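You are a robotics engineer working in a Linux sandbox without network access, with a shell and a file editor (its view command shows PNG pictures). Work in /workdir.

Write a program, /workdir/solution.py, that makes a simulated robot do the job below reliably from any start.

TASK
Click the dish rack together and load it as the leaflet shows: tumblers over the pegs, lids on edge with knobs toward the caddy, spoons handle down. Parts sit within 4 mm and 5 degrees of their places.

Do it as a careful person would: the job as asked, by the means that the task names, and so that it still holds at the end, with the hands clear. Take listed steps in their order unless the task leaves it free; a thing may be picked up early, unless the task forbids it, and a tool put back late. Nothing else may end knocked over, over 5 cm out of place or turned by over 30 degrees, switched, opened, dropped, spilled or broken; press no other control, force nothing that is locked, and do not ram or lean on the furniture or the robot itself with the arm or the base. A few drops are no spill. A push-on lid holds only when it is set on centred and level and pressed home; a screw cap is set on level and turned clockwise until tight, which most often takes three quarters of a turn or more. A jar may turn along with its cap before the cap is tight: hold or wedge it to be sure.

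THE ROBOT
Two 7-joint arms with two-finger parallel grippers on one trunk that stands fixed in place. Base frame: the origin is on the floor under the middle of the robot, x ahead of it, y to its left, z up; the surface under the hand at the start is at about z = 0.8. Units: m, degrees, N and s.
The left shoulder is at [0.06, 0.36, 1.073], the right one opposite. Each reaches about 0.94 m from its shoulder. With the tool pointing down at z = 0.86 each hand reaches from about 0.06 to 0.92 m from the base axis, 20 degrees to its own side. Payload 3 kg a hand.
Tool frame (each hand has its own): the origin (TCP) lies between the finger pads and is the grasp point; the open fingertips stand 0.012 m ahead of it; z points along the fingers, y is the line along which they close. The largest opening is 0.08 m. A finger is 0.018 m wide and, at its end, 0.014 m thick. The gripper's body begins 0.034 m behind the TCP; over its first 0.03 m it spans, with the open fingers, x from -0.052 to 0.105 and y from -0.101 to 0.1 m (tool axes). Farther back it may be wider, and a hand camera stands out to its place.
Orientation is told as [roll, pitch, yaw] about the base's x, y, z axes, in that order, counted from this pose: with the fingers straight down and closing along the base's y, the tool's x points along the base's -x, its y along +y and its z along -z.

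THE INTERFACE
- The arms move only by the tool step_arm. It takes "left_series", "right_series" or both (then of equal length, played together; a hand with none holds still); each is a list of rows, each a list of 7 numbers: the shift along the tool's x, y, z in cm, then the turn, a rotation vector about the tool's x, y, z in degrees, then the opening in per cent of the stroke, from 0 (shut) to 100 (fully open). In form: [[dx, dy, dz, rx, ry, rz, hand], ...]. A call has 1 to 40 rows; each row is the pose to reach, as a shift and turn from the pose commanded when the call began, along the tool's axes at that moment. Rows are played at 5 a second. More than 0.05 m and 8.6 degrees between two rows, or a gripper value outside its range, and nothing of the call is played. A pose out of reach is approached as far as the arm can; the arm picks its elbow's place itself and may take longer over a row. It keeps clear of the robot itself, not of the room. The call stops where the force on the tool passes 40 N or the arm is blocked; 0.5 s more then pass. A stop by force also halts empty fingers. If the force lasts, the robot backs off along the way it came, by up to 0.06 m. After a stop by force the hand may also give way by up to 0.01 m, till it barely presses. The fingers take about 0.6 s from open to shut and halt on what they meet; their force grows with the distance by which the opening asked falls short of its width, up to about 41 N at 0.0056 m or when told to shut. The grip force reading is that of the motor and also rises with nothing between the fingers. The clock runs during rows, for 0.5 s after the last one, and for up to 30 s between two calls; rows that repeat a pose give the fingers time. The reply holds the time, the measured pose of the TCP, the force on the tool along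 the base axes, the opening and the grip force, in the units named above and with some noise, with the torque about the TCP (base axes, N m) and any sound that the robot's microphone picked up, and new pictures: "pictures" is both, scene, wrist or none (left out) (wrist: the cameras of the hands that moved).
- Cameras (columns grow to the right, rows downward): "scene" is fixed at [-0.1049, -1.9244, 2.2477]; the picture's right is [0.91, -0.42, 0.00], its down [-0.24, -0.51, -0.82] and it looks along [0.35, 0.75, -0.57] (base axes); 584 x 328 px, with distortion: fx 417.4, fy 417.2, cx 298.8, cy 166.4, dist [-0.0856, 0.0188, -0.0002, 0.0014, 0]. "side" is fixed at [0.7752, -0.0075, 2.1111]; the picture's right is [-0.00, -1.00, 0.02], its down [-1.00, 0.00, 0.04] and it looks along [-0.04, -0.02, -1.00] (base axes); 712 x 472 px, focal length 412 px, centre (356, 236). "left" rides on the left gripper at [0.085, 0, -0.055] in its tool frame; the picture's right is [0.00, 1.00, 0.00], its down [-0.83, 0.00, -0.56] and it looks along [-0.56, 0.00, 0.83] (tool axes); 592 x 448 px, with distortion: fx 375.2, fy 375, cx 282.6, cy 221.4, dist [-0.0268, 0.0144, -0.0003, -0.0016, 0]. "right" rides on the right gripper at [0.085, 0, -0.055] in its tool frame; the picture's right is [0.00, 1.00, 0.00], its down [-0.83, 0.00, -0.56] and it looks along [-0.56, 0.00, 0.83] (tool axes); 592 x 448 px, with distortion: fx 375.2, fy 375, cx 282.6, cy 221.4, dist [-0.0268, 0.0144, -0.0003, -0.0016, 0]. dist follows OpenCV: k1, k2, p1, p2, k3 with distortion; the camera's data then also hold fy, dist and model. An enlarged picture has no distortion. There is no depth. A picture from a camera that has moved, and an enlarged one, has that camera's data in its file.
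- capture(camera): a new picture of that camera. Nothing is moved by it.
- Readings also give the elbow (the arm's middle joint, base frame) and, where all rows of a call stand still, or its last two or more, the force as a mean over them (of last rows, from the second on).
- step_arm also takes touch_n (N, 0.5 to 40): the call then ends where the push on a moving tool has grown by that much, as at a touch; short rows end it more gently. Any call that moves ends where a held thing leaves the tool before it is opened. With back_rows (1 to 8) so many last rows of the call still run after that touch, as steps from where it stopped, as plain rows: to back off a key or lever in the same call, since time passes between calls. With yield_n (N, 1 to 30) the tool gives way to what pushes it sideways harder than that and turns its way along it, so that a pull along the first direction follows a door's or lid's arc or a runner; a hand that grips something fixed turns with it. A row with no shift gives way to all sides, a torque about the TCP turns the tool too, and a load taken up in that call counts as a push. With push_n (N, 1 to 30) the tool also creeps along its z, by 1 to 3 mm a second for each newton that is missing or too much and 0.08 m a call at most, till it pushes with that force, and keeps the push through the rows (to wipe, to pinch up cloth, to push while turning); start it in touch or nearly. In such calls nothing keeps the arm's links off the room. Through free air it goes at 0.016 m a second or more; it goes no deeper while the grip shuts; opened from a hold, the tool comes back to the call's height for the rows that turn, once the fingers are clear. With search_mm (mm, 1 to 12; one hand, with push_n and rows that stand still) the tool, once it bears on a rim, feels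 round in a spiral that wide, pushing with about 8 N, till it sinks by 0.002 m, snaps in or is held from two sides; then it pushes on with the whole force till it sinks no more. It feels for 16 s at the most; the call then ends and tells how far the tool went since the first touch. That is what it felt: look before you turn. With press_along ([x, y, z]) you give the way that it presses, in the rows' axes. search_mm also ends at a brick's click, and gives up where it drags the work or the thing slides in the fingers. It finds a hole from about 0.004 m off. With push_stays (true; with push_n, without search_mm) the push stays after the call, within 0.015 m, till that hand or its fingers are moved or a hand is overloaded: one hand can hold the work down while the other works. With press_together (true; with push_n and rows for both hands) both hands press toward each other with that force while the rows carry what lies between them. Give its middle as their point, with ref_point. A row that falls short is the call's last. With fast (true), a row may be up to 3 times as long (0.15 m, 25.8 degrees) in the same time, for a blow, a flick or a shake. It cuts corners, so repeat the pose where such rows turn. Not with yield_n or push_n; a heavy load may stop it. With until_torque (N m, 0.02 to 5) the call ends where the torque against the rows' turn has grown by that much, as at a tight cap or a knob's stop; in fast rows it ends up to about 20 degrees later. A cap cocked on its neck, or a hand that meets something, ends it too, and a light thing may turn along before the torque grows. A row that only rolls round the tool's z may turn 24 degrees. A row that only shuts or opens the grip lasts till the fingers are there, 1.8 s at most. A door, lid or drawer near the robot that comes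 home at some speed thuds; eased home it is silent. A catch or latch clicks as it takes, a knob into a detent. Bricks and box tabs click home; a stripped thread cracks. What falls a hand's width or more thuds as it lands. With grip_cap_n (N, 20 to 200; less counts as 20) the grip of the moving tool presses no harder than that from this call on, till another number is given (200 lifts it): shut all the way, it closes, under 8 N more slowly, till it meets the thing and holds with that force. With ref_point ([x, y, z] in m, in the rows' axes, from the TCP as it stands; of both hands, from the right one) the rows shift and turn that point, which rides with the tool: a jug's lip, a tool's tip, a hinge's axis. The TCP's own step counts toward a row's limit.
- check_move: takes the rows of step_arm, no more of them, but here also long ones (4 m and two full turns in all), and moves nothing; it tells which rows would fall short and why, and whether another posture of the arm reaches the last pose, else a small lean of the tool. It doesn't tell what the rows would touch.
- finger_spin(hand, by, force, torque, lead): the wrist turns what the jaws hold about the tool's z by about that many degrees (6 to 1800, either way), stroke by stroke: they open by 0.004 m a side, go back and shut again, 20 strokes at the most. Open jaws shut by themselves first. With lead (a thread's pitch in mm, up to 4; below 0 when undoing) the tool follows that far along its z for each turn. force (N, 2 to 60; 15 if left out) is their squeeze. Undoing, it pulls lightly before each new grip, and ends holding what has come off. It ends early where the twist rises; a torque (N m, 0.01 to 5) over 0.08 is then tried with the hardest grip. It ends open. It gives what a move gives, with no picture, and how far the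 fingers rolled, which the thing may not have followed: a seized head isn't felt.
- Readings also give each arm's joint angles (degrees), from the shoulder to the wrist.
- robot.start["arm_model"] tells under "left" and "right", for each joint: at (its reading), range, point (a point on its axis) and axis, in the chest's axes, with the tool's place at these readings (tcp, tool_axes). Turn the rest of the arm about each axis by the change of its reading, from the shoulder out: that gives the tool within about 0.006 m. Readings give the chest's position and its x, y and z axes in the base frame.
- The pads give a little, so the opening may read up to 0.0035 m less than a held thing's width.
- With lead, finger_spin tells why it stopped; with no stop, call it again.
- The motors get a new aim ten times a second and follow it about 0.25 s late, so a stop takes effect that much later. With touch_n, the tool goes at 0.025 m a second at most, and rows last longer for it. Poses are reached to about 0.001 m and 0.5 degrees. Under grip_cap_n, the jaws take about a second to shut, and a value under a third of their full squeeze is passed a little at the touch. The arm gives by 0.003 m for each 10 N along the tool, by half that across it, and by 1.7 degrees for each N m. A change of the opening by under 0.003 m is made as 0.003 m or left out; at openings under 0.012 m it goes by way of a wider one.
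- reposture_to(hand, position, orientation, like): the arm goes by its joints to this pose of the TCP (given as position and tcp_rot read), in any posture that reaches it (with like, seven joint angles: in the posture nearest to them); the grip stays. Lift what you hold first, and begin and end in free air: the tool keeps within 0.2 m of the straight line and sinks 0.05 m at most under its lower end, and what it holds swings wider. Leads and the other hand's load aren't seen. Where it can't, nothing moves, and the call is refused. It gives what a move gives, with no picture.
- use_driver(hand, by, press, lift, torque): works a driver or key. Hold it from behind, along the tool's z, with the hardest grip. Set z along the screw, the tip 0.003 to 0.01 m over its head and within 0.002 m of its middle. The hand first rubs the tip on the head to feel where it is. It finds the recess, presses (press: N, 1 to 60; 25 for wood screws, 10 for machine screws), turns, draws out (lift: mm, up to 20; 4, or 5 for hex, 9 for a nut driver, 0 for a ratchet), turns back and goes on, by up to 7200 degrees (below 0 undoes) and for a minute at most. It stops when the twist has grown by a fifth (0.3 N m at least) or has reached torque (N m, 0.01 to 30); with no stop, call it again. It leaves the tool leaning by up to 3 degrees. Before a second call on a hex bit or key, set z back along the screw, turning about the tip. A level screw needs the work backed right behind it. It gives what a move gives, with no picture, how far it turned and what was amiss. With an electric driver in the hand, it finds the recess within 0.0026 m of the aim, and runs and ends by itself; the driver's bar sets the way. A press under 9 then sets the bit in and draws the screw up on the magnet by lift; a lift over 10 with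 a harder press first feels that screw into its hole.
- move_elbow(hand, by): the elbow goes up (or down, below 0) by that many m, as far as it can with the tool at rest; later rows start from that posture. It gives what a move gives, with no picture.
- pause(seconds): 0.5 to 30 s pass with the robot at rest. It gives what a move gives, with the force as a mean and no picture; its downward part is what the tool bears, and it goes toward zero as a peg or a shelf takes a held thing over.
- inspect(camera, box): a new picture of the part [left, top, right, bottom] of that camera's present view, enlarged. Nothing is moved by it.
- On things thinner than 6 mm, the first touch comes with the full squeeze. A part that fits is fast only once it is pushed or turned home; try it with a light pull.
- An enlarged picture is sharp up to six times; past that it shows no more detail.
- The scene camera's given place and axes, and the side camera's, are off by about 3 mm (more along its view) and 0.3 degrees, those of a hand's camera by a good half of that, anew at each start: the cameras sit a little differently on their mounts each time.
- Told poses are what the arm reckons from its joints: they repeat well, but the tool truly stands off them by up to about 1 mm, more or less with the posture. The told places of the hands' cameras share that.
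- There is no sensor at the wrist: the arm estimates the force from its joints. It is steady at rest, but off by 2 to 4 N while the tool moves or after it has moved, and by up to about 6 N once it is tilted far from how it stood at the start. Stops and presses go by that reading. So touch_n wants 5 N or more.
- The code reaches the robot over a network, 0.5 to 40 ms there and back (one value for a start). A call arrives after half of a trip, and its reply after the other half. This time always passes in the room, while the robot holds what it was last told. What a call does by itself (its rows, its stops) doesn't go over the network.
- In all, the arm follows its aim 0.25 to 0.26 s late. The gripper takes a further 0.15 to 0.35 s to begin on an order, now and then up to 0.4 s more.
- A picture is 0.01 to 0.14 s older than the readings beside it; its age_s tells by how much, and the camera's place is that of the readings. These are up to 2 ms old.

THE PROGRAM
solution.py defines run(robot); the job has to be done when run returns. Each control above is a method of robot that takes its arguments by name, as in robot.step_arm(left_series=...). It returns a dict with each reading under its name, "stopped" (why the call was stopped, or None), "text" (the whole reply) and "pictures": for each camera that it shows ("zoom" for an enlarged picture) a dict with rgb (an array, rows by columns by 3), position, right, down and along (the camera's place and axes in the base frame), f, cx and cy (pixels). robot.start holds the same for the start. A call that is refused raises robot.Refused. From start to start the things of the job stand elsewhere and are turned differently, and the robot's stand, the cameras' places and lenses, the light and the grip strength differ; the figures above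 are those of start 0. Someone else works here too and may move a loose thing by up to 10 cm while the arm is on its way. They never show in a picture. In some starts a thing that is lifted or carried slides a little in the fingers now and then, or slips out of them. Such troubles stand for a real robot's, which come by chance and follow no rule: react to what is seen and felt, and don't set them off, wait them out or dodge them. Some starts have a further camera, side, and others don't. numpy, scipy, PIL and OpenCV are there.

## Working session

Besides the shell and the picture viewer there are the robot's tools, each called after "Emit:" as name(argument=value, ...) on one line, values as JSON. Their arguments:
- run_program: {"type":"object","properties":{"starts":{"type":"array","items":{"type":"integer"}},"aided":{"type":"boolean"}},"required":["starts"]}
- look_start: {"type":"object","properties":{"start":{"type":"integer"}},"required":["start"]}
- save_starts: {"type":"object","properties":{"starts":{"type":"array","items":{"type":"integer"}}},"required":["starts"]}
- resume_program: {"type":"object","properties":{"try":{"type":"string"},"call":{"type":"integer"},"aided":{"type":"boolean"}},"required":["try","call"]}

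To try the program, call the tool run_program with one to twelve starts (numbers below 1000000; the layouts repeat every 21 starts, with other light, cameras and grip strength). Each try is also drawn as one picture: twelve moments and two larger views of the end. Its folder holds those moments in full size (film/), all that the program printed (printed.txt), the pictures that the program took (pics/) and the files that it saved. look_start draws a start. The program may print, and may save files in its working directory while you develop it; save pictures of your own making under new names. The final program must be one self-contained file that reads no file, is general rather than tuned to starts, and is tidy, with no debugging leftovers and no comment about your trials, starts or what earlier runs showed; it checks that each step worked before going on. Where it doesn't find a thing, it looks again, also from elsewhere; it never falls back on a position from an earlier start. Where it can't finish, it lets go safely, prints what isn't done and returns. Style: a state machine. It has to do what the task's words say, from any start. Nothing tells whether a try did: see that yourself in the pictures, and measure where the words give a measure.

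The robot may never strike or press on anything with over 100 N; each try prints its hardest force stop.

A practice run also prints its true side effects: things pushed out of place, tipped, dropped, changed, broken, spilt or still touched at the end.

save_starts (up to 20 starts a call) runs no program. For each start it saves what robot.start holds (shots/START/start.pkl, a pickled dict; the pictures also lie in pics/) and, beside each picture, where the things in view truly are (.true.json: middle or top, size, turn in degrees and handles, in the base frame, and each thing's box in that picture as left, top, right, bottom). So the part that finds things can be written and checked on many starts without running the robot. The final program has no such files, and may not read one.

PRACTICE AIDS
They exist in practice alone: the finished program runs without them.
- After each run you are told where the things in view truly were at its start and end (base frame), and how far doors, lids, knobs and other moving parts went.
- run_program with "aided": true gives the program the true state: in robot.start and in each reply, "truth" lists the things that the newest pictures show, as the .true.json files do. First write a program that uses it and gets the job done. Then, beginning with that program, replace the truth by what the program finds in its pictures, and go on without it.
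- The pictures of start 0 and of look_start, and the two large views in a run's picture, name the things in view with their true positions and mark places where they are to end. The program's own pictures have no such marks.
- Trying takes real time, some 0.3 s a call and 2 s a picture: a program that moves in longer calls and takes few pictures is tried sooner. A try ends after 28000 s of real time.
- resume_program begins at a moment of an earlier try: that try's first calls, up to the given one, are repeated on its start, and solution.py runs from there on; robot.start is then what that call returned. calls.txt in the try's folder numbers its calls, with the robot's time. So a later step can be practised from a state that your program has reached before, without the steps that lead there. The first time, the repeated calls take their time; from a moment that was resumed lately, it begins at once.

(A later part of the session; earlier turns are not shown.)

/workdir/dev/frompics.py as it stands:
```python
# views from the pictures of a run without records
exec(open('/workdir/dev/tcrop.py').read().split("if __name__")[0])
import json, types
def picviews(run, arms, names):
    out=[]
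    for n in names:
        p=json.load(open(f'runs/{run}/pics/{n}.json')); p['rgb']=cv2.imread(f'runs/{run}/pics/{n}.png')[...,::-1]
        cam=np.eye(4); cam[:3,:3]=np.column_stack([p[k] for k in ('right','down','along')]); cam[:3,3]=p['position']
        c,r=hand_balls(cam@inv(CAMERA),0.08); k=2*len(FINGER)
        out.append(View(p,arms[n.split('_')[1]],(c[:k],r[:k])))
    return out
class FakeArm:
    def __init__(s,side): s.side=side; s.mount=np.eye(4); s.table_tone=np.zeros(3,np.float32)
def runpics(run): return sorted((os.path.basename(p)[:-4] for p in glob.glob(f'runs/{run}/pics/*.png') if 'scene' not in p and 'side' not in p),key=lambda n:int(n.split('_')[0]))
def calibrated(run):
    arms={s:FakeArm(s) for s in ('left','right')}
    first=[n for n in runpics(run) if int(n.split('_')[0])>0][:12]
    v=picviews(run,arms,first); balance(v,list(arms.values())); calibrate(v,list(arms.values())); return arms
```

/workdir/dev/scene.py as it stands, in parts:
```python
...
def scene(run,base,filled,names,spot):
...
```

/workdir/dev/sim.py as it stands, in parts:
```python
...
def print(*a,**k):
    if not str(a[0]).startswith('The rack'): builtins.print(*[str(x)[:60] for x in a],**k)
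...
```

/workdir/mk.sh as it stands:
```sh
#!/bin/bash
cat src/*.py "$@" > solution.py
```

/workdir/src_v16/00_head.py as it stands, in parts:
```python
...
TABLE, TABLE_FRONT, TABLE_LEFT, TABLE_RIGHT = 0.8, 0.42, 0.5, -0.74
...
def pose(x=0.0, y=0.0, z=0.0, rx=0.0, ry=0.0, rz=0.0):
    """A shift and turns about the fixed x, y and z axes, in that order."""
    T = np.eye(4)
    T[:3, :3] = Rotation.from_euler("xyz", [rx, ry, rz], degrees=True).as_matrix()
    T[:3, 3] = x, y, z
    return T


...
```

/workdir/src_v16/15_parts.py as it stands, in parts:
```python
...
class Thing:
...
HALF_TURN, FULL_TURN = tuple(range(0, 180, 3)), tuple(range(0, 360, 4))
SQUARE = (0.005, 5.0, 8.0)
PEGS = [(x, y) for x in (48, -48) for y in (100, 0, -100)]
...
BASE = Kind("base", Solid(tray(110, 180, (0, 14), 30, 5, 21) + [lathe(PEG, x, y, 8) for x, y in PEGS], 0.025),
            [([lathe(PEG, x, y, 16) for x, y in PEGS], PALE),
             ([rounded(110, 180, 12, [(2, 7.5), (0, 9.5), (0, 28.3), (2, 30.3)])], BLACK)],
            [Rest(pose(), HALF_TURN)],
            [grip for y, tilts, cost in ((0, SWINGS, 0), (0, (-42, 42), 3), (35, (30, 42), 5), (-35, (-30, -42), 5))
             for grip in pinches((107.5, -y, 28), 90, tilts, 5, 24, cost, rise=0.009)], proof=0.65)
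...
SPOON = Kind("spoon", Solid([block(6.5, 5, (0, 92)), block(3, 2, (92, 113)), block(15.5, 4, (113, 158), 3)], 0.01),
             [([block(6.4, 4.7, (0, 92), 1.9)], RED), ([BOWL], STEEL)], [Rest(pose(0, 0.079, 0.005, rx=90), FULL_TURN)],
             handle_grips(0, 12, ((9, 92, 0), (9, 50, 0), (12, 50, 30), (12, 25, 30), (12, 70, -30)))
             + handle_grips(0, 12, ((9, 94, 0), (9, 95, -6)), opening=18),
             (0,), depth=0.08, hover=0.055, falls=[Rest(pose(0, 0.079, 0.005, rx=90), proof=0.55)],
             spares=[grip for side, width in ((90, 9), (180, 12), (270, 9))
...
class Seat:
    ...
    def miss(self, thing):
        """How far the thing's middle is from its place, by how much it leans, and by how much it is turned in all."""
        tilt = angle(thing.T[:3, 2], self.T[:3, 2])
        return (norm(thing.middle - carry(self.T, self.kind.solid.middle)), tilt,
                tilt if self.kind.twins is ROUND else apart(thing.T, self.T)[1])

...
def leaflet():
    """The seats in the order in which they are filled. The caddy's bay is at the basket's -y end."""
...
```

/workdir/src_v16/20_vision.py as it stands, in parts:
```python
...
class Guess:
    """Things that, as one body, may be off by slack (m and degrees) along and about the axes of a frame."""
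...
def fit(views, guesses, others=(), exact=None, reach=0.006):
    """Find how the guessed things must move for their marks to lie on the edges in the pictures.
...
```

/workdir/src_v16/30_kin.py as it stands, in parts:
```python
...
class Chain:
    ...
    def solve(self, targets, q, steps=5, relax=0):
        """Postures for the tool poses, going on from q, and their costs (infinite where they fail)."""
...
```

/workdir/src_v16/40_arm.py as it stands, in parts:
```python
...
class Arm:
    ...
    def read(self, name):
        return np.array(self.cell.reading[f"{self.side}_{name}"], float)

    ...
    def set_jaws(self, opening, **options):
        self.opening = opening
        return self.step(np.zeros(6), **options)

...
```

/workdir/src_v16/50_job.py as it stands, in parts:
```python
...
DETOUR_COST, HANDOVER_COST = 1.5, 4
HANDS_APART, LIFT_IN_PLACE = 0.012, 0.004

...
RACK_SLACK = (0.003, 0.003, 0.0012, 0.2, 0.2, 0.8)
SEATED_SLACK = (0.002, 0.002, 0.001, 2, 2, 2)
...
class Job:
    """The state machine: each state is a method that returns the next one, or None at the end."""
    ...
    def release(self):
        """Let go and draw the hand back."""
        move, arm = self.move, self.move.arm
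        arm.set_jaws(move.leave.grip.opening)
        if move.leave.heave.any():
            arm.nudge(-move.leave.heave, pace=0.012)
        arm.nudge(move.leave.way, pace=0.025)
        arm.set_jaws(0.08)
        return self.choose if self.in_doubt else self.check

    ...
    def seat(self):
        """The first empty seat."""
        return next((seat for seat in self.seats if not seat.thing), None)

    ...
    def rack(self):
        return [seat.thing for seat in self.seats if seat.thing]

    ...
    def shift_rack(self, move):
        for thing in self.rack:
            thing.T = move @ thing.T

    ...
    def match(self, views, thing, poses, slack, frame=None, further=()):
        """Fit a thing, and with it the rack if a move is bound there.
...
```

View /workdir/v/c.png

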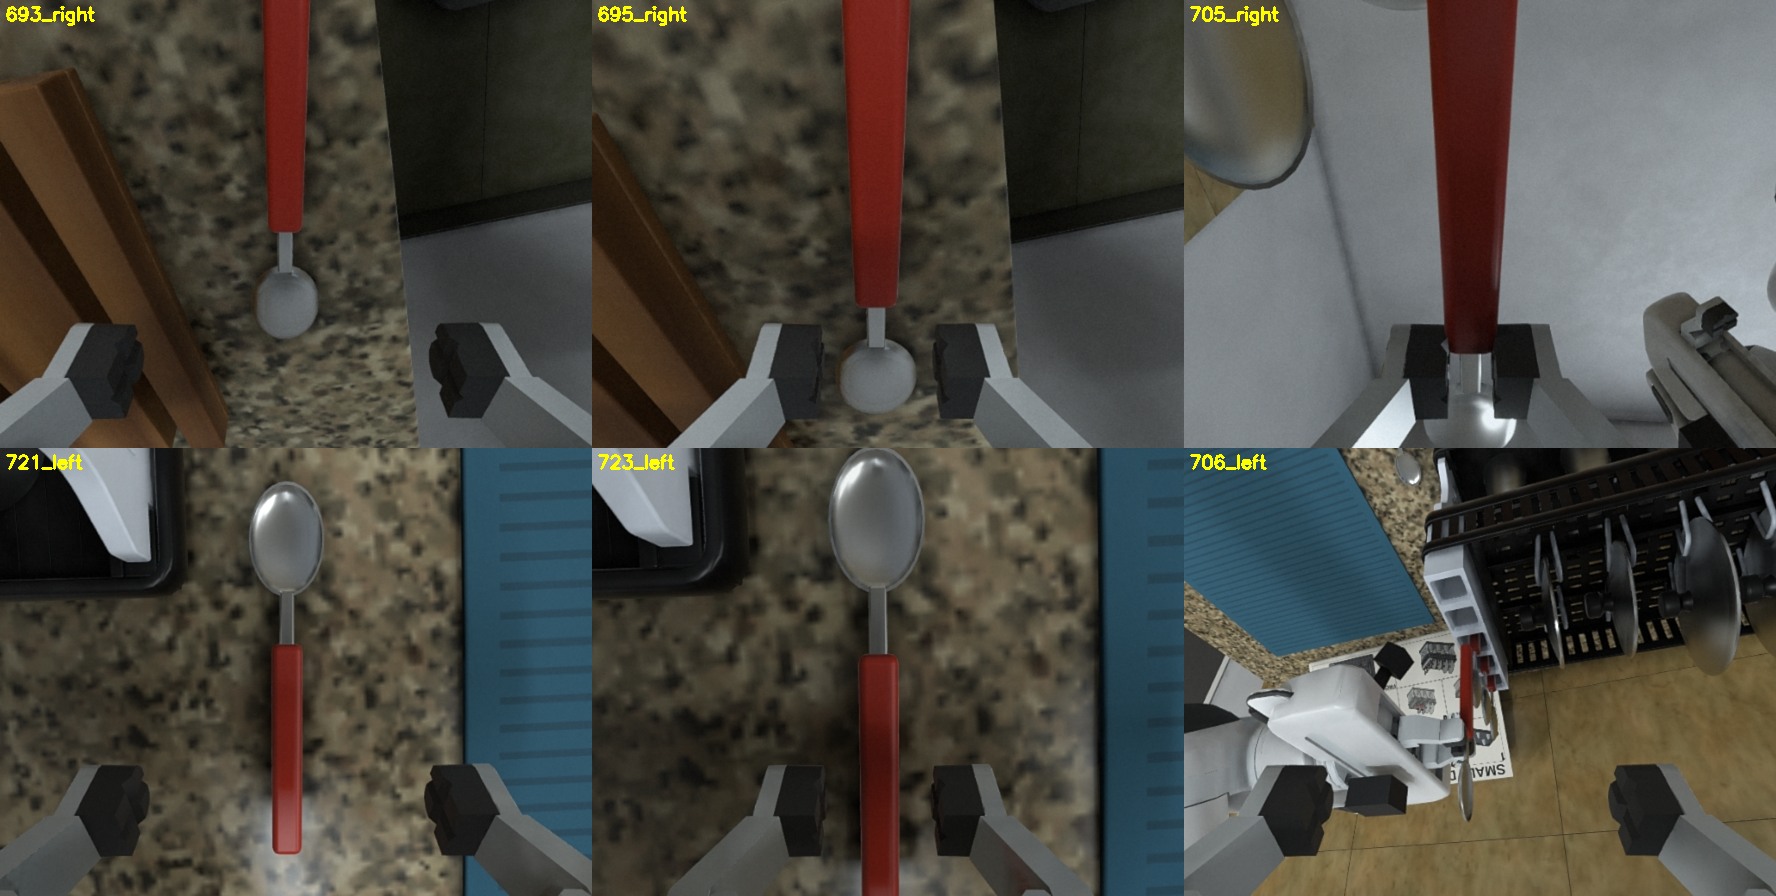

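```bash
cd /workdir && cat > dev/t452.py <<'EOF'
exec(open('/workdir/dev/scene.py').read())
import sys
run=sys.argv[1]; arms=calibrated(run); names=runpics(run); num=[int(n.split('_')[0]) for n in names]
rv=picviews(run,arms,names[-4:])
# the rack: where the review cameras aim
A=sum(np.eye(3)-np.outer(v.T[:3,2],v.T[:3,2]) for v in rv); b=sum((np.eye(3)-np.outer(v.T[:3,2],v.T[:3,2]))@v.T[:3,3] for v in rv); c=np.linalg.solve(A,b)
seats=leaflet(); seats[0].thing=Thing(BASE,pose(*c[:2],TABLE,rz=-4))
for s in seats[1:]: s.thing=Thing(s.kind,s.T)
job=Job.__new__(Job); job.seats=seats; job.move=None; job.cell=types.SimpleNamespace(things=job.rack)
for _ in range(2): m=fit(rv,[Guess([seats[9].thing],RACK_SLACK)],job.cell.things,rv[0],reach=0.012)[0]; job.shift_rack(m.move)
def txt(s): d,t,a=s.miss(s.thing); return f'{d*1000:.1f}/{t:.1f}'+(f'/{a:.1f}' if s.kind is SPOON else '')
out=[]
for s in seats:
    if s.roomy: job.match(rv,s.thing,[s.T,*(s.T@l for l in s.leans)],SEATED_SLACK); out.append(txt(s))
print(run[-3:],'review',*out)
pairs=[k for k in range(len(names)-1) if num[k+1]==num[k]+1]
checks=[k for k in pairs if k-2 in pairs and k-4 in pairs and k+2 not in pairs and 5<num[k]-num[k-2]<10]
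if len(checks)==19:
    out=[]; keep=[s.thing.T for s in seats]
    for i,k in enumerate(checks,1):
        s=seats[i]
        if not s.roomy: continue
        for x,T in zip(seats,keep): x.thing.T=T
        job.cell.things=job.rack[:i+1]; v=picviews(run,arms,names[k:k+2]); th=s.thing; s.thing=None
        later=[x.thing for x in seats[i+1:]]
        for x in seats[i+1:]: x.thing=None
        job.move=True; job.parks=False
        job.match(v,th,[s.T@l for l in s.leans],SEATED_SLACK); s.thing=th; out.append(txt(s))
        for x,t in zip(seats[i+1:],later): x.thing=t
    print(run[-3:],'checks',*out)
EOF
ls -d runs/06[78]_start* | sed 's/runs\///' | OMP_NUM_THREADS=1 xargs -P 2 -n 1 python dev/t452.py 2>&1 | sort -k2,2 -k1,1
```

```text
388 checks 2.8/1.7 2.4/1.2 1.0/1.1 1.6/1.3 2.2/0.2/1.2 1.3/1.2/1.2 1.6/1.0/1.2 2.1/0.9/1.1 2.4/1.3/1.5
401 checks 1.9/1.0 2.9/2.7 1.6/3.7 1.2/1.3 1.5/0.9/1.5 0.6/1.3/2.0 1.6/1.5/1.7 1.1/1.5/1.5 1.3/1.5/2.1
378 review 2.1/0.8 2.9/1.4 1.2/0.2 1.1/0.5 1.4/0.5/0.5 2.2/0.6/0.6 1.6/0.3/0.4 3.0/0.2/0.7 2.3/0.4/1.1
379 review 4.0/2.6 2.7/1.6 1.0/0.8 0.5/0.7 1.3/0.7/0.7 1.2/0.7/0.7 1.8/0.6/0.8 1.4/0.5/0.8 1.4/0.2/1.3
380 review 2.4/1.1 2.9/1.4 1.5/0.7 2.6/0.3 1.1/0.7/0.8 1.6/0.6/0.7 2.3/0.5/0.6 1.8/0.9/1.2 1.5/0.2/1.4
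381 review 2.7/1.4 2.8/1.7 1.6/1.5 1.0/1.7 1.6/0.9/0.9 1.9/1.0/1.2 0.9/0.5/0.7 2.1/2.0/3.3 1.7/0.2/1.2
382 review 2.2/1.0 2.5/1.4 1.1/1.2 1.4/1.0 1.2/1.0/1.1 2.5/0.6/0.8 1.3/0.4/0.5 3.2/0.4/0.5 2.2/0.1/0.6
383 review 2.3/1.1 2.2/0.7 1.5/0.9 1.4/0.2 3.3/0.7/0.7 2.9/0.4/0.4 3.8/0.3/0.3 1.5/0.6/1.2 3.8/0.6/1.4
384 review 2.2/0.8 2.7/1.5 1.3/1.2 1.3/0.3 1.4/1.0/1.3 1.0/0.6/0.6 1.9/0.6/0.6 1.5/0.5/1.0 1.2/0.2/0.2
385 review 2.1/0.7 2.5/1.3 1.4/0.8 1.5/0.1 1.3/1.6/2.2 2.1/1.0/1.0 1.2/0.5/0.6 2.5/0.5/0.7 2.1/1.4/2.0
386 review 4.1/2.8 2.4/1.4 1.6/0.7 1.5/0.9 2.6/0.7/0.7 2.5/0.8/0.8 1.4/0.3/0.3 2.3/0.6/0.8 2.4/0.0/0.7
387 review 2.5/1.3 3.0/1.7 1.5/0.6 1.2/0.9 1.9/0.5/0.7 2.2/0.8/0.8 1.5/0.5/0.5 1.4/0.8/0.8 1.2/0.3/1.6
388 review 2.7/1.2 3.1/1.6 1.3/1.0 1.4/2.1 0.4/0.9/1.0 0.7/0.5/0.6 1.7/0.6/0.7 1.5/0.6/0.6 2.4/0.4/0.4
389 review 2.5/1.1 2.3/0.9 1.6/0.4 2.3/1.8 1.0/0.8/0.9 1.4/0.6/0.8 1.2/0.4/0.5 1.6/0.2/0.5 1.6/0.2/1.1
390 review 2.7/1.4 3.0/1.5 3.3/3.9 2.2/1.4 1.4/0.7/0.7 2.5/1.2/1.3 2.0/0.5/0.6 1.6/0.3/0.5 1.8/0.3/0.8
391 review 2.5/0.8 2.7/1.0 1.5/0.4 1.8/2.5 0.9/0.6/0.6 1.0/0.7/0.7 0.6/0.5/0.5 1.5/0.2/1.9 1.9/0.3/0.8
392 review 3.2/1.4 2.4/1.0 1.9/2.6 2.7/5.5 1.8/0.8/0.8 2.5/0.9/1.3 1.8/0.6/0.6 3.1/0.4/0.5 2.3/0.2/0.3
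393 review 2.6/0.8 2.5/1.2 1.2/0.5 1.3/0.8 1.7/1.0/1.2 1.1/0.9/1.0 0.7/0.2/0.6 0.7/0.3/0.7 1.8/0.3/0.9
394 review 2.2/0.9 2.6/1.2 2.0/1.1 2.2/0.3 1.9/0.4/0.6 0.8/0.6/0.8 1.3/0.6/0.7 1.8/0.7/1.2 1.2/0.2/1.1
395 review 2.4/1.2 2.7/1.9 2.0/2.3 0.9/1.2 2.5/0.6/0.6 1.8/0.4/0.5 1.4/0.5/0.5 2.3/0.6/1.4 1.4/0.0/0.2
396 review 2.2/0.7 2.6/1.1 3.0/3.2 1.6/0.7 1.3/0.8/0.8 2.2/0.9/1.0 1.2/0.3/0.3 2.6/0.4/0.9 1.4/0.1/1.0
397 review 2.0/1.0 2.1/0.9 1.4/0.6 1.1/0.7 1.7/0.6/0.6 2.1/1.0/1.0 1.2/0.2/0.3 2.5/0.4/1.6 2.1/0.4/0.9
398 review 2.5/0.9 3.0/1.7 1.5/0.6 1.9/1.5 2.3/0.8/0.9 2.0/0.8/1.3 1.6/0.5/0.8 1.8/0.3/1.4 1.6/0.2/1.0
399 review 2.4/1.4 2.6/1.3 1.9/1.9 1.7/0.4 1.5/0.5/0.5 1.6/0.5/0.6 1.2/0.4/0.4 1.0/1.6/1.7 1.6/0.1/1.1
400 review 2.4/1.3 2.6/1.3 1.3/0.8 1.1/1.4 1.8/1.0/1.0 1.2/0.8/0.8 1.5/0.4/0.5 2.9/0.5/0.9 1.9/0.2/1.2
401 review 2.0/1.0 3.2/2.6 1.2/0.7 1.0/0.2 0.9/0.6/0.8 0.9/0.9/1.2 0.9/0.4/0.4 1.5/0.7/1.2 1.4/0.3/0.5
```

```bash
cd /workdir && python - <<'EOF'
import re
def sub(path,a,b):
    s=open(path).read(); assert s.count(a)==1,(a,s.count(a)); open(path,'w').write(s.replace(a,b))
J='src/50_job.py'; P='src/15_parts.py'
sub(J,'''        """Let go and draw the hand back."""
        move, arm = self.move, self.move.arm
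        arm.set_jaws(move.leave.grip.opening)
''','''        """Let go and draw the hand back. A righted thing is let go by small steps, lest it fall against its seat."""
        move, arm = self.move, self.move.arm
        steps = max(int((move.leave.grip.opening - arm.width) / JAW_STEP), 1) if move.in_place else 1
        for opening in np.linspace(arm.width, move.leave.grip.opening, steps + 1)[1:]:
            arm.set_jaws(opening)
''')
sub(J,'HANDS_APART, LIFT_IN_PLACE = 0.012, 0.004','HANDS_APART, LIFT_IN_PLACE, JAW_STEP = 0.012, 0.004, 0.0032')
sub(P,'SQUARE = (0.005, 5.0, 8.0)','SQUARE = (0.005, 4.0, 8.0)')
EOF
awk 'length>120' src/*.py | head; cat dev/track.py; diff -r src src_v16
```

```text
# ---- practice only: log how the things in the basket truly move from call to call
_get = Spy.__getattr__
TRACK = {'on': False, 'last': {}}
def _tracked(s, name):
    f = _get(s, name)
    def g(**kw):
        l = f(**kw)
        if TRACK['on'] and 'truth' in l:
            now = {(t['name'][:5], *[round(1000 * x) for x in t['centre']], t['tilt'], round(t['yaw'])) for t in l['truth']
                   if 0.97 < t['centre'][2] < 1.06 and abs(t['centre'][0] - 0.76) < 0.15 and -0.38 < t['centre'][1] < 0.12}
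            last = TRACK['last']; new = sorted(t for t in now if t not in last.values())
            for t in new:
                key = next((k for k, o in last.items() if o[0] == t[0] and norm(np.subtract(o[1:3], t[1:3])) < 19), len(last))
                last[key] = t
            if new: LOG('      TRUE', s.n, name[:4], *new, '(%d listed)' % len(l['truth']))
        return l
    return g
Spy.__getattr__ = _tracked
_finish = DevJob.finish
def finish2(s):
    for c in ('left', 'right', 'scene'): s.cell.robot.capture(camera=c)
    print('END', *[' '.join(map(str, t[1:5])) + ';' for t in TRACK['last'].values() if t[0][:3] in ('sma', 'red', 'lar')])
    return _finish(s)
finish2.__name__ = 'finish'; DevJob.finish = finish2
_choose2 = DevJob.choose
def choose2(s):
    TRACK['on'] = bool(s.seats[9].thing)
    return _choose2(s)
choose2.__name__ = 'choose'; DevJob.choose = choose2
SKIP = lambda job: [f'tumbler {n}' for n in range(1, 7)]
diff -r src/15_parts.py src_v16/15_parts.py
197c197
< SQUARE = (0.005, 4.0, 8.0)
---
> SQUARE = (0.005, 5.0, 8.0)
diff -r src/50_job.py src_v16/50_job.py
6c6
< HANDS_APART, LIFT_IN_PLACE, JAW_STEP = 0.012, 0.004, 0.0032
---
> HANDS_APART, LIFT_IN_PLACE = 0.012, 0.004
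437c437
<         """Let go and draw the hand back. A righted thing is let go by small steps, lest it fall against its seat."""
---
>         """Let go and draw the hand back."""
439,441c439
<         steps = max(int((move.leave.grip.opening - arm.width) / JAW_STEP), 1) if move.in_place else 1
<         for opening in np.linspace(arm.width, move.leave.grip.opening, steps + 1)[1:]:
<             arm.set_jaws(opening)
---
>         arm.set_jaws(move.leave.grip.opening)
```

```bash
cd /workdir && grep -ln SKIP dev/*.py; ./mk.sh dev/wrap.py dev/track.py dev/lean.py && python -c "import ast;ast.parse(open('solution.py').read())"
```

```text
dev/drop.py
dev/e28.py
dev/e30.py
dev/e31.py
dev/e41.py
dev/lean.py
dev/track.py
```

Emit:
run_program(starts=[392,390,386,379], aided=true)

```text
start 392: the program ran to its end; ended at 1425 s after 905 calls; force stops 0; side effects: none; picture: runs/074_start392/film.png
truly, at the start (base frame, m): rack base middle [0.807, -0.172, 0.829], turned -7.0 degrees; small tumbler middle [0.468, -0.446, 0.844], turned -91.0 degrees; small tumbler middle [0.467, -0.551, 0.844], turned -91.0 degrees; small tumbler middle [0.465, -0.656, 0.844], turned -91.0 degrees; small tumbler middle [0.563, -0.447, 0.844], turned -91.0 degrees; small tumbler middle [0.562, -0.552, 0.844], turned -91.0 degrees; small tumbler middle [0.56, -0.657, 0.844], turned -91.0 degrees; rack basket middle [0.868, 0.288, 0.837], turned -166.0 degrees; large washed lid middle [0.85, -0.49, 0.823], turned -180.0 degrees; large washed lid middle [0.856, -0.706, 0.823], turned 178.0 degrees; small washed lid middle [0.689, -0.489, 0.823], turned 93.0 degrees; small washed lid middle [0.693, -0.753, 0.823], turned -96.0 degrees; spoon caddy middle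 [0.547, 0.389, 0.842], turned -179.0 degrees; red-handled spoon middle [0.488, -0.022, 0.805], turned 82.0 degrees; red-handled spoon middle [0.534, -0.089, 0.805], turned 87.0 degrees; red-handled spoon middle [0.553, -0.149, 0.805], turned 94.0 degrees
truly, at the end (base frame, m): rack base middle [0.769, -0.118, 0.829], turned -5.0 degrees; small tumbler middle [0.817, -0.121, 0.854], turned 11.0 degrees; small tumbler middle [0.73, -0.014, 0.854], turned -80.0 degrees; small tumbler middle [0.713, -0.214, 0.854], turned 29.0 degrees; small tumbler middle [0.824, -0.023, 0.854], turned -156.0 degrees; small tumbler middle [0.809, -0.221, 0.854], turned -20.0 degrees; small tumbler middle [0.721, -0.114, 0.854], turned -66.0 degrees; rack basket middle [0.77, -0.119, 0.979], turned 175.0 degrees; large washed lid middle [0.78, 0.004, 1.039], turned 179.0 degrees; large washed lid middle [0.774, -0.066, 1.039], turned 179.0 degrees; small washed lid middle [0.769, -0.134, 1.023], turned -5.0 degrees; small washed lid middle [0.763, -0.204, 1.023], turned 171.0 degrees; spoon caddy middle [0.758, -0.274, 1.003], turned -5.0 degrees; red-handled spoon middle [0.679, -0.266, 1.045], turned 177.0 degrees; red-handled spoon middle [0.718, -0.27, 1.045], turned 175.0 degrees; red-handled spoon middle [0.798, -0.276, 1.045], turned 176.0 degrees
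survey 1 missing []
#287 jam basket
#296 jam basket
#304 jam basket
#374 lid 3 approach: the small lid is no longer where it was
survey 2 missing []
#434 lid 4 r3/3 askew [1.4 4.2 4.2]
#460 lid 4 r4/3 [763.8 -201.8 1023.2] [764.4 -183.6 1023.1]
#460 lid 4 r4/3 IN PLACE [1.7 1.8 1.8]
REVIEW l1 4.2/2.9/2.9 l2 3.3/3.1/3.1 l3 1.7/1.0/1.0 l4 1.7/2.1/2.1 | true 94 93 91 92
#575 spoon 2 r0/7 askew [9.7 5.7 5.8]
#604 spoon 2 r0/6 [795.8 -285.4 1043.9] [797.5 -276.3 966.1]
#604 spoon 2 r0/6 IN PLACE [1.6 1.1 1.8]
#635 spoon 3 r0/7 askew [7.4 6.0 6.0]
#666 spoon 3 r0/4 [759.8 -266.0 1045.0] [759.0 -273.6 965.7]
#666 spoon 3 r0/4 IN PLACE [7.1 6.7 6.8]
#697 spoon 3 r0/4 [761.1 -266.7 1044.3] [759.0 -273.8 965.8]
#697 spoon 3 r0/4 IN PLACE [6.8 7.0 7.1]
#728 spoon 3 r0/4 [760.1 -267.0 1043.9] [758.9 -273.9 965.5]
#728 spoon 3 r0/4 IN PLACE [0.7 1.2 1.9]
#759 spoon 4 r0/7 askew [7.7 6.5 6.5]
#789 spoon 4 r0/5 [720.5 -262.2 1045.1] [720.7 -270.0 966.1]
#789 spoon 4 r0/5 IN PLACE [1.4 1.5 1.6]
#820 spoon 5 r0/7 askew [7.2 6.3 6.3]
#849 spoon 5 r0/4 [679.6 -259.1 1045.1] [678.8 -266.5 966.1]
#849 spoon 5 r0/4 IN PLACE [0.8 1.3 2.0]
REVIEW l1 4.5/3.2/3.2 l2 4.0/3.5/3.5 l3 1.6/1.2/1.2 l4 1.7/2.5/2.5 s1 4.0/0.3/0.7 s2 1.6/0.3/1.3 s3 0.4/0.3/0.8 s4 1.5/0.2/0.3 s5 1.7/0.3/0.4 | true 94 93 91 92 0 0 0
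END 780 4 1039 94; 774 -66 1039 93; 769 -134 1023 91; 763 -204 1023 92; 798 -276 1045 0; 718 -270 1045 0; 679 -266 1045 0;
The rack is clicked together and loaded.
calls 900 sim 1424.7 real 2222

start 390: the program ran to its end; ended at 1450 s after 876 calls; force stops 0; side effects: none; picture: runs/074_start390/film.png
truly, at the start (base frame, m): rack base middle [0.738, -0.05, 0.829], turned 180.0 degrees; small tumbler middle [0.47, -0.35, 0.844], turned -88.0 degrees; small tumbler middle [0.473, -0.455, 0.844], turned -88.0 degrees; small tumbler middle [0.476, -0.56, 0.844], turned -88.0 degrees; small tumbler middle [0.565, -0.347, 0.844], turned -88.0 degrees; small tumbler middle [0.568, -0.452, 0.844], turned -88.0 degrees; small tumbler middle [0.571, -0.557, 0.844], turned -88.0 degrees; rack basket middle [0.907, 0.381, 0.837], turned -170.0 degrees; large washed lid middle [0.861, -0.354, 0.823], turned -88.0 degrees; large washed lid middle [0.866, -0.539, 0.823], turned -88.0 degrees; small washed lid middle [0.691, -0.364, 0.823], turned -88.0 degrees; small washed lid middle [0.699, -0.605, 0.823], turned 93.0 degrees; spoon caddy middle [0.55, 0.454, 0.842], turned -19.0 degrees; red-handled spoon middle [0.519, 0.115, 0.805], turned 99.0 degrees; red-handled spoon middle [0.52, 0.026, 0.805], turned 84.0 degrees; red-handled spoon middle [0.496, -0.057, 0.805], turned 92.0 degrees
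truly, at the end (base frame, m): rack base middle [0.761, -0.05, 0.829], turned 176.0 degrees; small tumbler middle [0.81, -0.054, 0.854], turned -47.0 degrees; small tumbler middle [0.721, 0.053, 0.854], turned -111.0 degrees; small tumbler middle [0.706, -0.145, 0.854], turned 12.0 degrees; small tumbler middle [0.817, 0.047, 0.854], turned -168.0 degrees; small tumbler middle [0.802, -0.151, 0.854], turned -19.0 degrees; small tumbler middle [0.713, -0.047, 0.854], turned -77.0 degrees; rack basket middle [0.761, -0.05, 0.979], turned 176.0 degrees; large washed lid middle [0.77, 0.074, 1.04], turned 176.0 degrees; large washed lid middle [0.766, 0.003, 1.039], turned 174.0 degrees; small washed lid middle [0.761, -0.065, 1.023], turned 175.0 degrees; small washed lid middle [0.756, -0.135, 1.023], turned -8.0 degrees; spoon caddy middle [0.751, -0.206, 1.003], turned 176.0 degrees; red-handled spoon middle [0.669, -0.198, 1.045], turned 176.0 degrees; red-handled spoon middle [0.71, -0.202, 1.045], turned 177.0 degrees; red-handled spoon middle [0.749, -0.203, 1.045], turned 175.0 degrees
survey 1 missing []
#88 end panel 2 grasp: the panel has left the hand
survey 2 missing []
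#434 lid 4 grasp: the small lid has left the hand
survey 3 missing []
REVIEW l1 4.7/4.0/4.0 l2 4.1/3.3/3.3 l3 1.9/0.4/0.4 l4 2.1/1.6/1.6 | true 93 93 90 44 91
#534 spoon 1 r0/7 askew [8.4 5.1 5.2]
#560 spoon 1 r0/5 [829.3 -203.3 1044.3] [829.7 -210.5 965.9]
#560 spoon 1 r0/5 IN PLACE [1.8 2.1 2.1]
#589 spoon 2 r0/7 askew [8.3 5.8 5.9]
#617 spoon 2 r0/4 [790.0 -200.0 1044.8] [789.1 -207.0 966.5]
#617 spoon 2 r0/4 IN PLACE [2.4 2.1 2.1]
#646 spoon 3 r0/7 askew [8.7 5.6 5.7]
#673 spoon 3 r11/7 [747.3 -214.1 1044.1] [749.1 -204.4 966.6]
#673 spoon 3 r11/7 IN PLACE [2.1 1.1 1.1]
#726 spoon 5 r0/7 askew [8.0 5.4 5.4]
#754 spoon 5 r0/4 [670.2 -192.1 1045.1] [669.4 -198.8 967.0]
#754 spoon 5 r0/4 IN PLACE [1.5 1.8 1.8]
REVIEW l1 4.9/4.1/4.1 l2 4.2/3.6/3.6 l3 1.7/0.5/0.5 l4 2.1/1.8/1.8 s1 7.6/7.1/7.1 s2 2.8/1.2/1.2 s3 2.8/1.1/1.1 s4 2.0/1.0/1.5 s5 3.0/1.0/1.4 | true 93 94 91 44 91 0 0 0
#797 lid 1 l4/3 [769.1 73.1 1038.5] [770.3 95.7 1039.8]
#797 lid 1 l4/3 IN PLACE [2.2 0.8 0.8]
#829 spoon 1 r11/8 [836.5 -208.9 1043.9] [828.6 -208.7 966.7]
#829 spoon 1 r11/8 IN PLACE [3.6 0.9 1.0]
REVIEW l1 2.7/1.2/1.2 l2 4.1/3.8/3.8 l3 1.5/0.4/0.4 l4 2.1/1.8/1.8 s1 2.8/1.3/1.3 s2 3.1/1.4/1.4 s3 3.0/1.4/1.4 s4 2.3/1.2/2.0 s5 3.2/1.2/1.5 | true 91 94 91 44 92 0 0 0
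END 770 74 1040 91; 766 3 1039 94; 761 -65 1023 91; 718 -371 995 44; 756 -135 1023 92; 749 -203 1045 0; 710 -202 1045 0; 669 -198 1045 0;
The rack is clicked together and loaded.
calls 874 sim 1450.2 real 2233

start 386: the program ran to its end; ended at 1362 s after 849 calls; force stops 0; side effects: none; picture: runs/074_start386/film.png
truly, at the start (base frame, m): rack base middle [0.726, -0.098, 0.829], turned -180.0 degrees; small tumbler middle [0.466, -0.378, 0.844], turned -92.0 degrees; small tumbler middle [0.463, -0.483, 0.844], turned -92.0 degrees; small tumbler middle [0.46, -0.588, 0.844], turned -92.0 degrees; small tumbler middle [0.561, -0.38, 0.844], turned -92.0 degrees; small tumbler middle [0.558, -0.485, 0.844], turned -92.0 degrees; small tumbler middle [0.555, -0.59, 0.844], turned -92.0 degrees; rack basket middle [0.814, 0.363, 0.837], turned 162.0 degrees; large washed lid middle [0.855, -0.404, 0.823], turned -92.0 degrees; large washed lid middle [0.85, -0.589, 0.823], turned -92.0 degrees; small washed lid middle [0.697, -0.37, 0.823], turned -7.0 degrees; small washed lid middle [0.68, -0.569, 0.823], turned -92.0 degrees; spoon caddy middle [0.565, 0.466, 0.842], turned -66.0 degrees; red-handled spoon middle [0.509, 0.036, 0.805], turned 82.0 degrees; red-handled spoon middle [0.509, -0.032, 0.805], turned 94.0 degrees; red-handled spoon middle [0.504, -0.105, 0.805], turned 93.0 degrees
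truly, at the end (base frame, m): rack base middle [0.76, -0.08, 0.829], turned 176.0 degrees; small tumbler middle [0.809, -0.082, 0.854], turned -3.0 degrees; small tumbler middle [0.72, 0.024, 0.854], turned -84.0 degrees; small tumbler middle [0.706, -0.176, 0.854], turned 24.0 degrees; small tumbler middle [0.816, 0.017, 0.854], turned -155.0 degrees; small tumbler middle [0.801, -0.183, 0.854], turned -8.0 degrees; small tumbler middle [0.713, -0.076, 0.854], turned -84.0 degrees; rack basket middle [0.76, -0.081, 0.979], turned 176.0 degrees; large washed lid middle [0.77, 0.043, 1.04], turned 176.0 degrees; large washed lid middle [0.764, -0.027, 1.039], turned 174.0 degrees; small washed lid middle [0.759, -0.096, 1.022], turned 168.0 degrees; small washed lid middle [0.754, -0.165, 1.023], turned 170.0 degrees; spoon caddy middle [0.751, -0.234, 1.003], turned 176.0 degrees; red-handled spoon middle [0.671, -0.229, 1.045], turned 176.0 degrees; red-handled spoon middle [0.711, -0.233, 1.045], turned 176.0 degrees; red-handled spoon middle [0.751, -0.235, 1.045], turned 175.0 degrees
survey 1 missing []
REVIEW l1 3.5/2.0/2.0 l2 2.8/2.0/2.0 l3 1.3/1.3/1.3 l4 1.7/1.9/1.9 | true 91 92 0 91 91
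#440 spoon 1 r0/7 askew [8.2 6.8 6.9]
#469 spoon 1 r11/7 [830.0 -251.6 1043.6] [830.1 -242.3 965.7]
#469 spoon 1 r11/7 IN PLACE [1.2 1.4 1.5]
#496 spoon 2 r0/7 askew [11.2 7.5 7.6]
#526 spoon 2 r11/7 [795.4 -248.8 1043.9] [788.9 -238.4 966.6]
#526 spoon 2 r11/7 IN PLACE [2.1 1.2 1.3]
#553 spoon 3 r0/7 askew [8.2 6.3 6.7]
#581 spoon 3 r0/4 [754.3 -227.7 1044.8] [753.4 -235.0 966.4]
#581 spoon 3 r0/4 IN PLACE [0.8 1.9 1.9]
#612 spoon 4 r0/6 askew [9.9 7.2 7.2]
#640 spoon 4 r0/5 [712.4 -225.4 1043.6] [712.6 -234.2 965.8]
#640 spoon 4 r0/5 IN PLACE [0.7 1.8 1.8]
REVIEW l1 3.9/2.8/2.8 l2 3.3/2.8/2.8 l3 2.2/3.2/3.2 l4 1.6/1.3/1.3 s1 11.4/4.7/4.9 s2 12.1/9.2/9.2 s3 12.2/4.1/4.2 s4 2.7/0.9/2.4 s5 2.9/0.7/0.8 | true 92 93 0 93 91 3 0 0
#713 spoon 1 r0/5 [830.5 -233.7 1044.7] [829.4 -244.1 966.7]
#713 spoon 1 r0/5 IN PLACE [4.5 1.0 1.2]
#742 spoon 2 r0/5 [790.6 -227.1 1042.8] [789.5 -238.4 965.9]
#742 spoon 2 r0/5 IN PLACE [5.4 1.9 2.3]
#772 spoon 2 r0/5 [792.3 -242.4 1043.7] [789.0 -236.8 966.8]
#772 spoon 2 r0/5 IN PLACE [4.2 2.1 2.8]
#801 spoon 3 r11/7 [751.8 -223.7 1044.7] [749.5 -234.1 967.1]
#801 spoon 3 r11/7 IN PLACE [1.2 1.8 1.8]
REVIEW l1 3.9/2.7/2.7 l2 3.2/2.6/2.6 l3 2.1/3.4/3.4 l4 2.0/1.5/1.5 s1 1.6/1.3/1.3 s2 11.8/10.4/10.4 s3 2.4/1.0/1.3 s4 2.3/1.1/2.5 s5 2.8/0.7/0.8 | true 92 93 0 93 92 0 0 0
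END 770 43 1040 92; 764 -27 1039 93; 697 -372 982 0; 759 -96 1022 93; 754 -165 1023 92; 751 -235 1045 0; 711 -233 1045 0; 671 -229 1045 0;
Not done: spoon 2 (in, but askew)
calls 845 sim 1362.0 real 2087

start 379: the program ran to its end; ended at 1344 s after 836 calls; force stops 0; side effects: none; picture: runs/074_start379/film.png
truly, at the start (base frame, m): rack base middle [0.874, -0.021, 0.829], turned -97.0 degrees; small tumbler middle [0.469, -0.418, 0.844], turned -91.0 degrees; small tumbler middle [0.468, -0.523, 0.844], turned -91.0 degrees; small tumbler middle [0.467, -0.628, 0.844], turned -91.0 degrees; small tumbler middle [0.564, -0.419, 0.844], turned -91.0 degrees; small tumbler middle [0.563, -0.524, 0.844], turned -91.0 degrees; small tumbler middle [0.562, -0.629, 0.844], turned -91.0 degrees; rack basket middle [0.831, 0.325, 0.837], turned -174.0 degrees; large washed lid middle [0.859, -0.438, 0.823], turned -91.0 degrees; large washed lid middle [0.857, -0.623, 0.823], turned -91.0 degrees; small washed lid middle [0.692, -0.324, 0.822], turned 110.0 degrees; small washed lid middle [0.687, -0.606, 0.823], turned -91.0 degrees; spoon caddy middle [0.572, 0.456, 0.842], turned -94.0 degrees; red-handled spoon middle [0.518, 0.041, 0.805], turned 89.0 degrees; red-handled spoon middle [0.54, -0.039, 0.805], turned 82.0 degrees; red-handled spoon middle [0.5, -0.111, 0.805], turned 95.0 degrees
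truly, at the end (base frame, m): rack base middle [0.76, -0.07, 0.829], turned 176.0 degrees; small tumbler middle [0.808, -0.074, 0.854], turned 10.0 degrees; small tumbler middle [0.719, 0.033, 0.854], turned -80.0 degrees; small tumbler middle [0.705, -0.167, 0.854], turned 24.0 degrees; small tumbler middle [0.801, -0.173, 0.854], turned -125.0 degrees; small tumbler middle [0.711, -0.067, 0.854], turned -80.0 degrees; rack basket middle [0.761, -0.071, 0.979], turned 176.0 degrees; large washed lid middle [0.769, 0.053, 1.04], turned 174.0 degrees; large washed lid middle [0.764, -0.017, 1.04], turned 174.0 degrees; small washed lid middle [0.76, -0.087, 1.022], turned -2.0 degrees; small washed lid middle [0.755, -0.156, 1.023], turned 173.0 degrees; spoon caddy middle [0.753, -0.226, 1.003], turned 176.0 degrees; red-handled spoon middle [0.673, -0.22, 1.045], turned 177.0 degrees; red-handled spoon middle [0.712, -0.222, 1.045], turned 177.0 degrees; red-handled spoon middle [0.752, -0.225, 1.045], turned 176.0 degrees; red-handled spoon middle [0.833, -0.23, 1.045], turned 177.0 degrees
survey 1 missing []
#308 lid 1 approach: the large lid is no longer where it was
survey 2 missing []
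#420 lid 4 r3/4 askew [2.4 4.2 4.2]
#446 lid 4 r4/3 [755.9 -154.8 1021.9] [756.8 -136.0 1023.0]
#446 lid 4 r4/3 IN PLACE [1.2 0.4 0.4]
REVIEW l1 3.2/2.0/2.0 l2 3.9/3.9/3.9 l3 2.0/3.0/3.0 l4 0.7/0.3/0.3 | true 91 94 93 91
#513 spoon 1 r0/7 askew [11.8 7.9 7.9]
#541 spoon 1 r0/6 [840.3 -224.3 1044.0] [832.1 -231.9 966.9]
#541 spoon 1 r0/6 IN PLACE [2.6 1.3 1.5]
#572 spoon 2 r0/6 askew [9.2 6.9 6.9]
#599 spoon 2 r0/5 [794.3 -220.3 1043.9] [791.0 -228.1 966.9]
#599 spoon 2 r0/5 IN PLACE [3.0 1.0 1.1]
#630 spoon 3 r0/7 askew [8.0 4.5 4.5]
#659 spoon 3 r0/5 [752.6 -234.1 1044.2] [754.8 -225.9 966.9]
#659 spoon 3 r0/5 IN PLACE [2.0 1.0 1.0]
#688 spoon 4 r0/7 askew [8.0 4.8 4.8]
#716 spoon 4 r0/5 [712.8 -231.5 1044.1] [714.2 -223.0 967.1]
#716 spoon 4 r0/5 IN PLACE [1.7 1.1 1.4]
REVIEW l1 3.6/2.3/2.3 l2 4.4/4.6/4.6 l3 2.3/3.5/3.5 l4 0.9/0.5/0.5 s1 2.2/1.1/1.4 s2 2.1/1.1/1.2 s3 2.4/0.8/0.8 s4 2.9/0.8/1.3 s5 2.5/0.7/1.1 | true 91 95 93 91 0 0 0
#786 lid 2 l4/3 [764.8 -19.6 1039.2] [766.6 2.6 1040.0]
#786 lid 2 l4/3 IN PLACE [2.4 1.4 1.4]
REVIEW l1 3.7/2.4/2.4 l2 2.6/1.5/1.5 l3 2.4/3.6/3.6 l4 1.0/0.9/0.9 s1 2.2/1.3/1.7 s2 2.1/1.1/1.4 s3 2.5/0.8/0.8 s4 2.9/0.8/1.9 s5 2.9/0.5/1.3 | true 91 91 94 91 0 0 0
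END 769 53 1040 91; 764 -17 1040 91; 760 -87 1022 94; 755 -156 1023 91; 752 -225 1045 0; 712 -222 1045 0; 673 -220 1045 0; 833 -230 1045 0;
The rack is clicked together and loaded.
calls 834 sim 1344.2 real 2049
```

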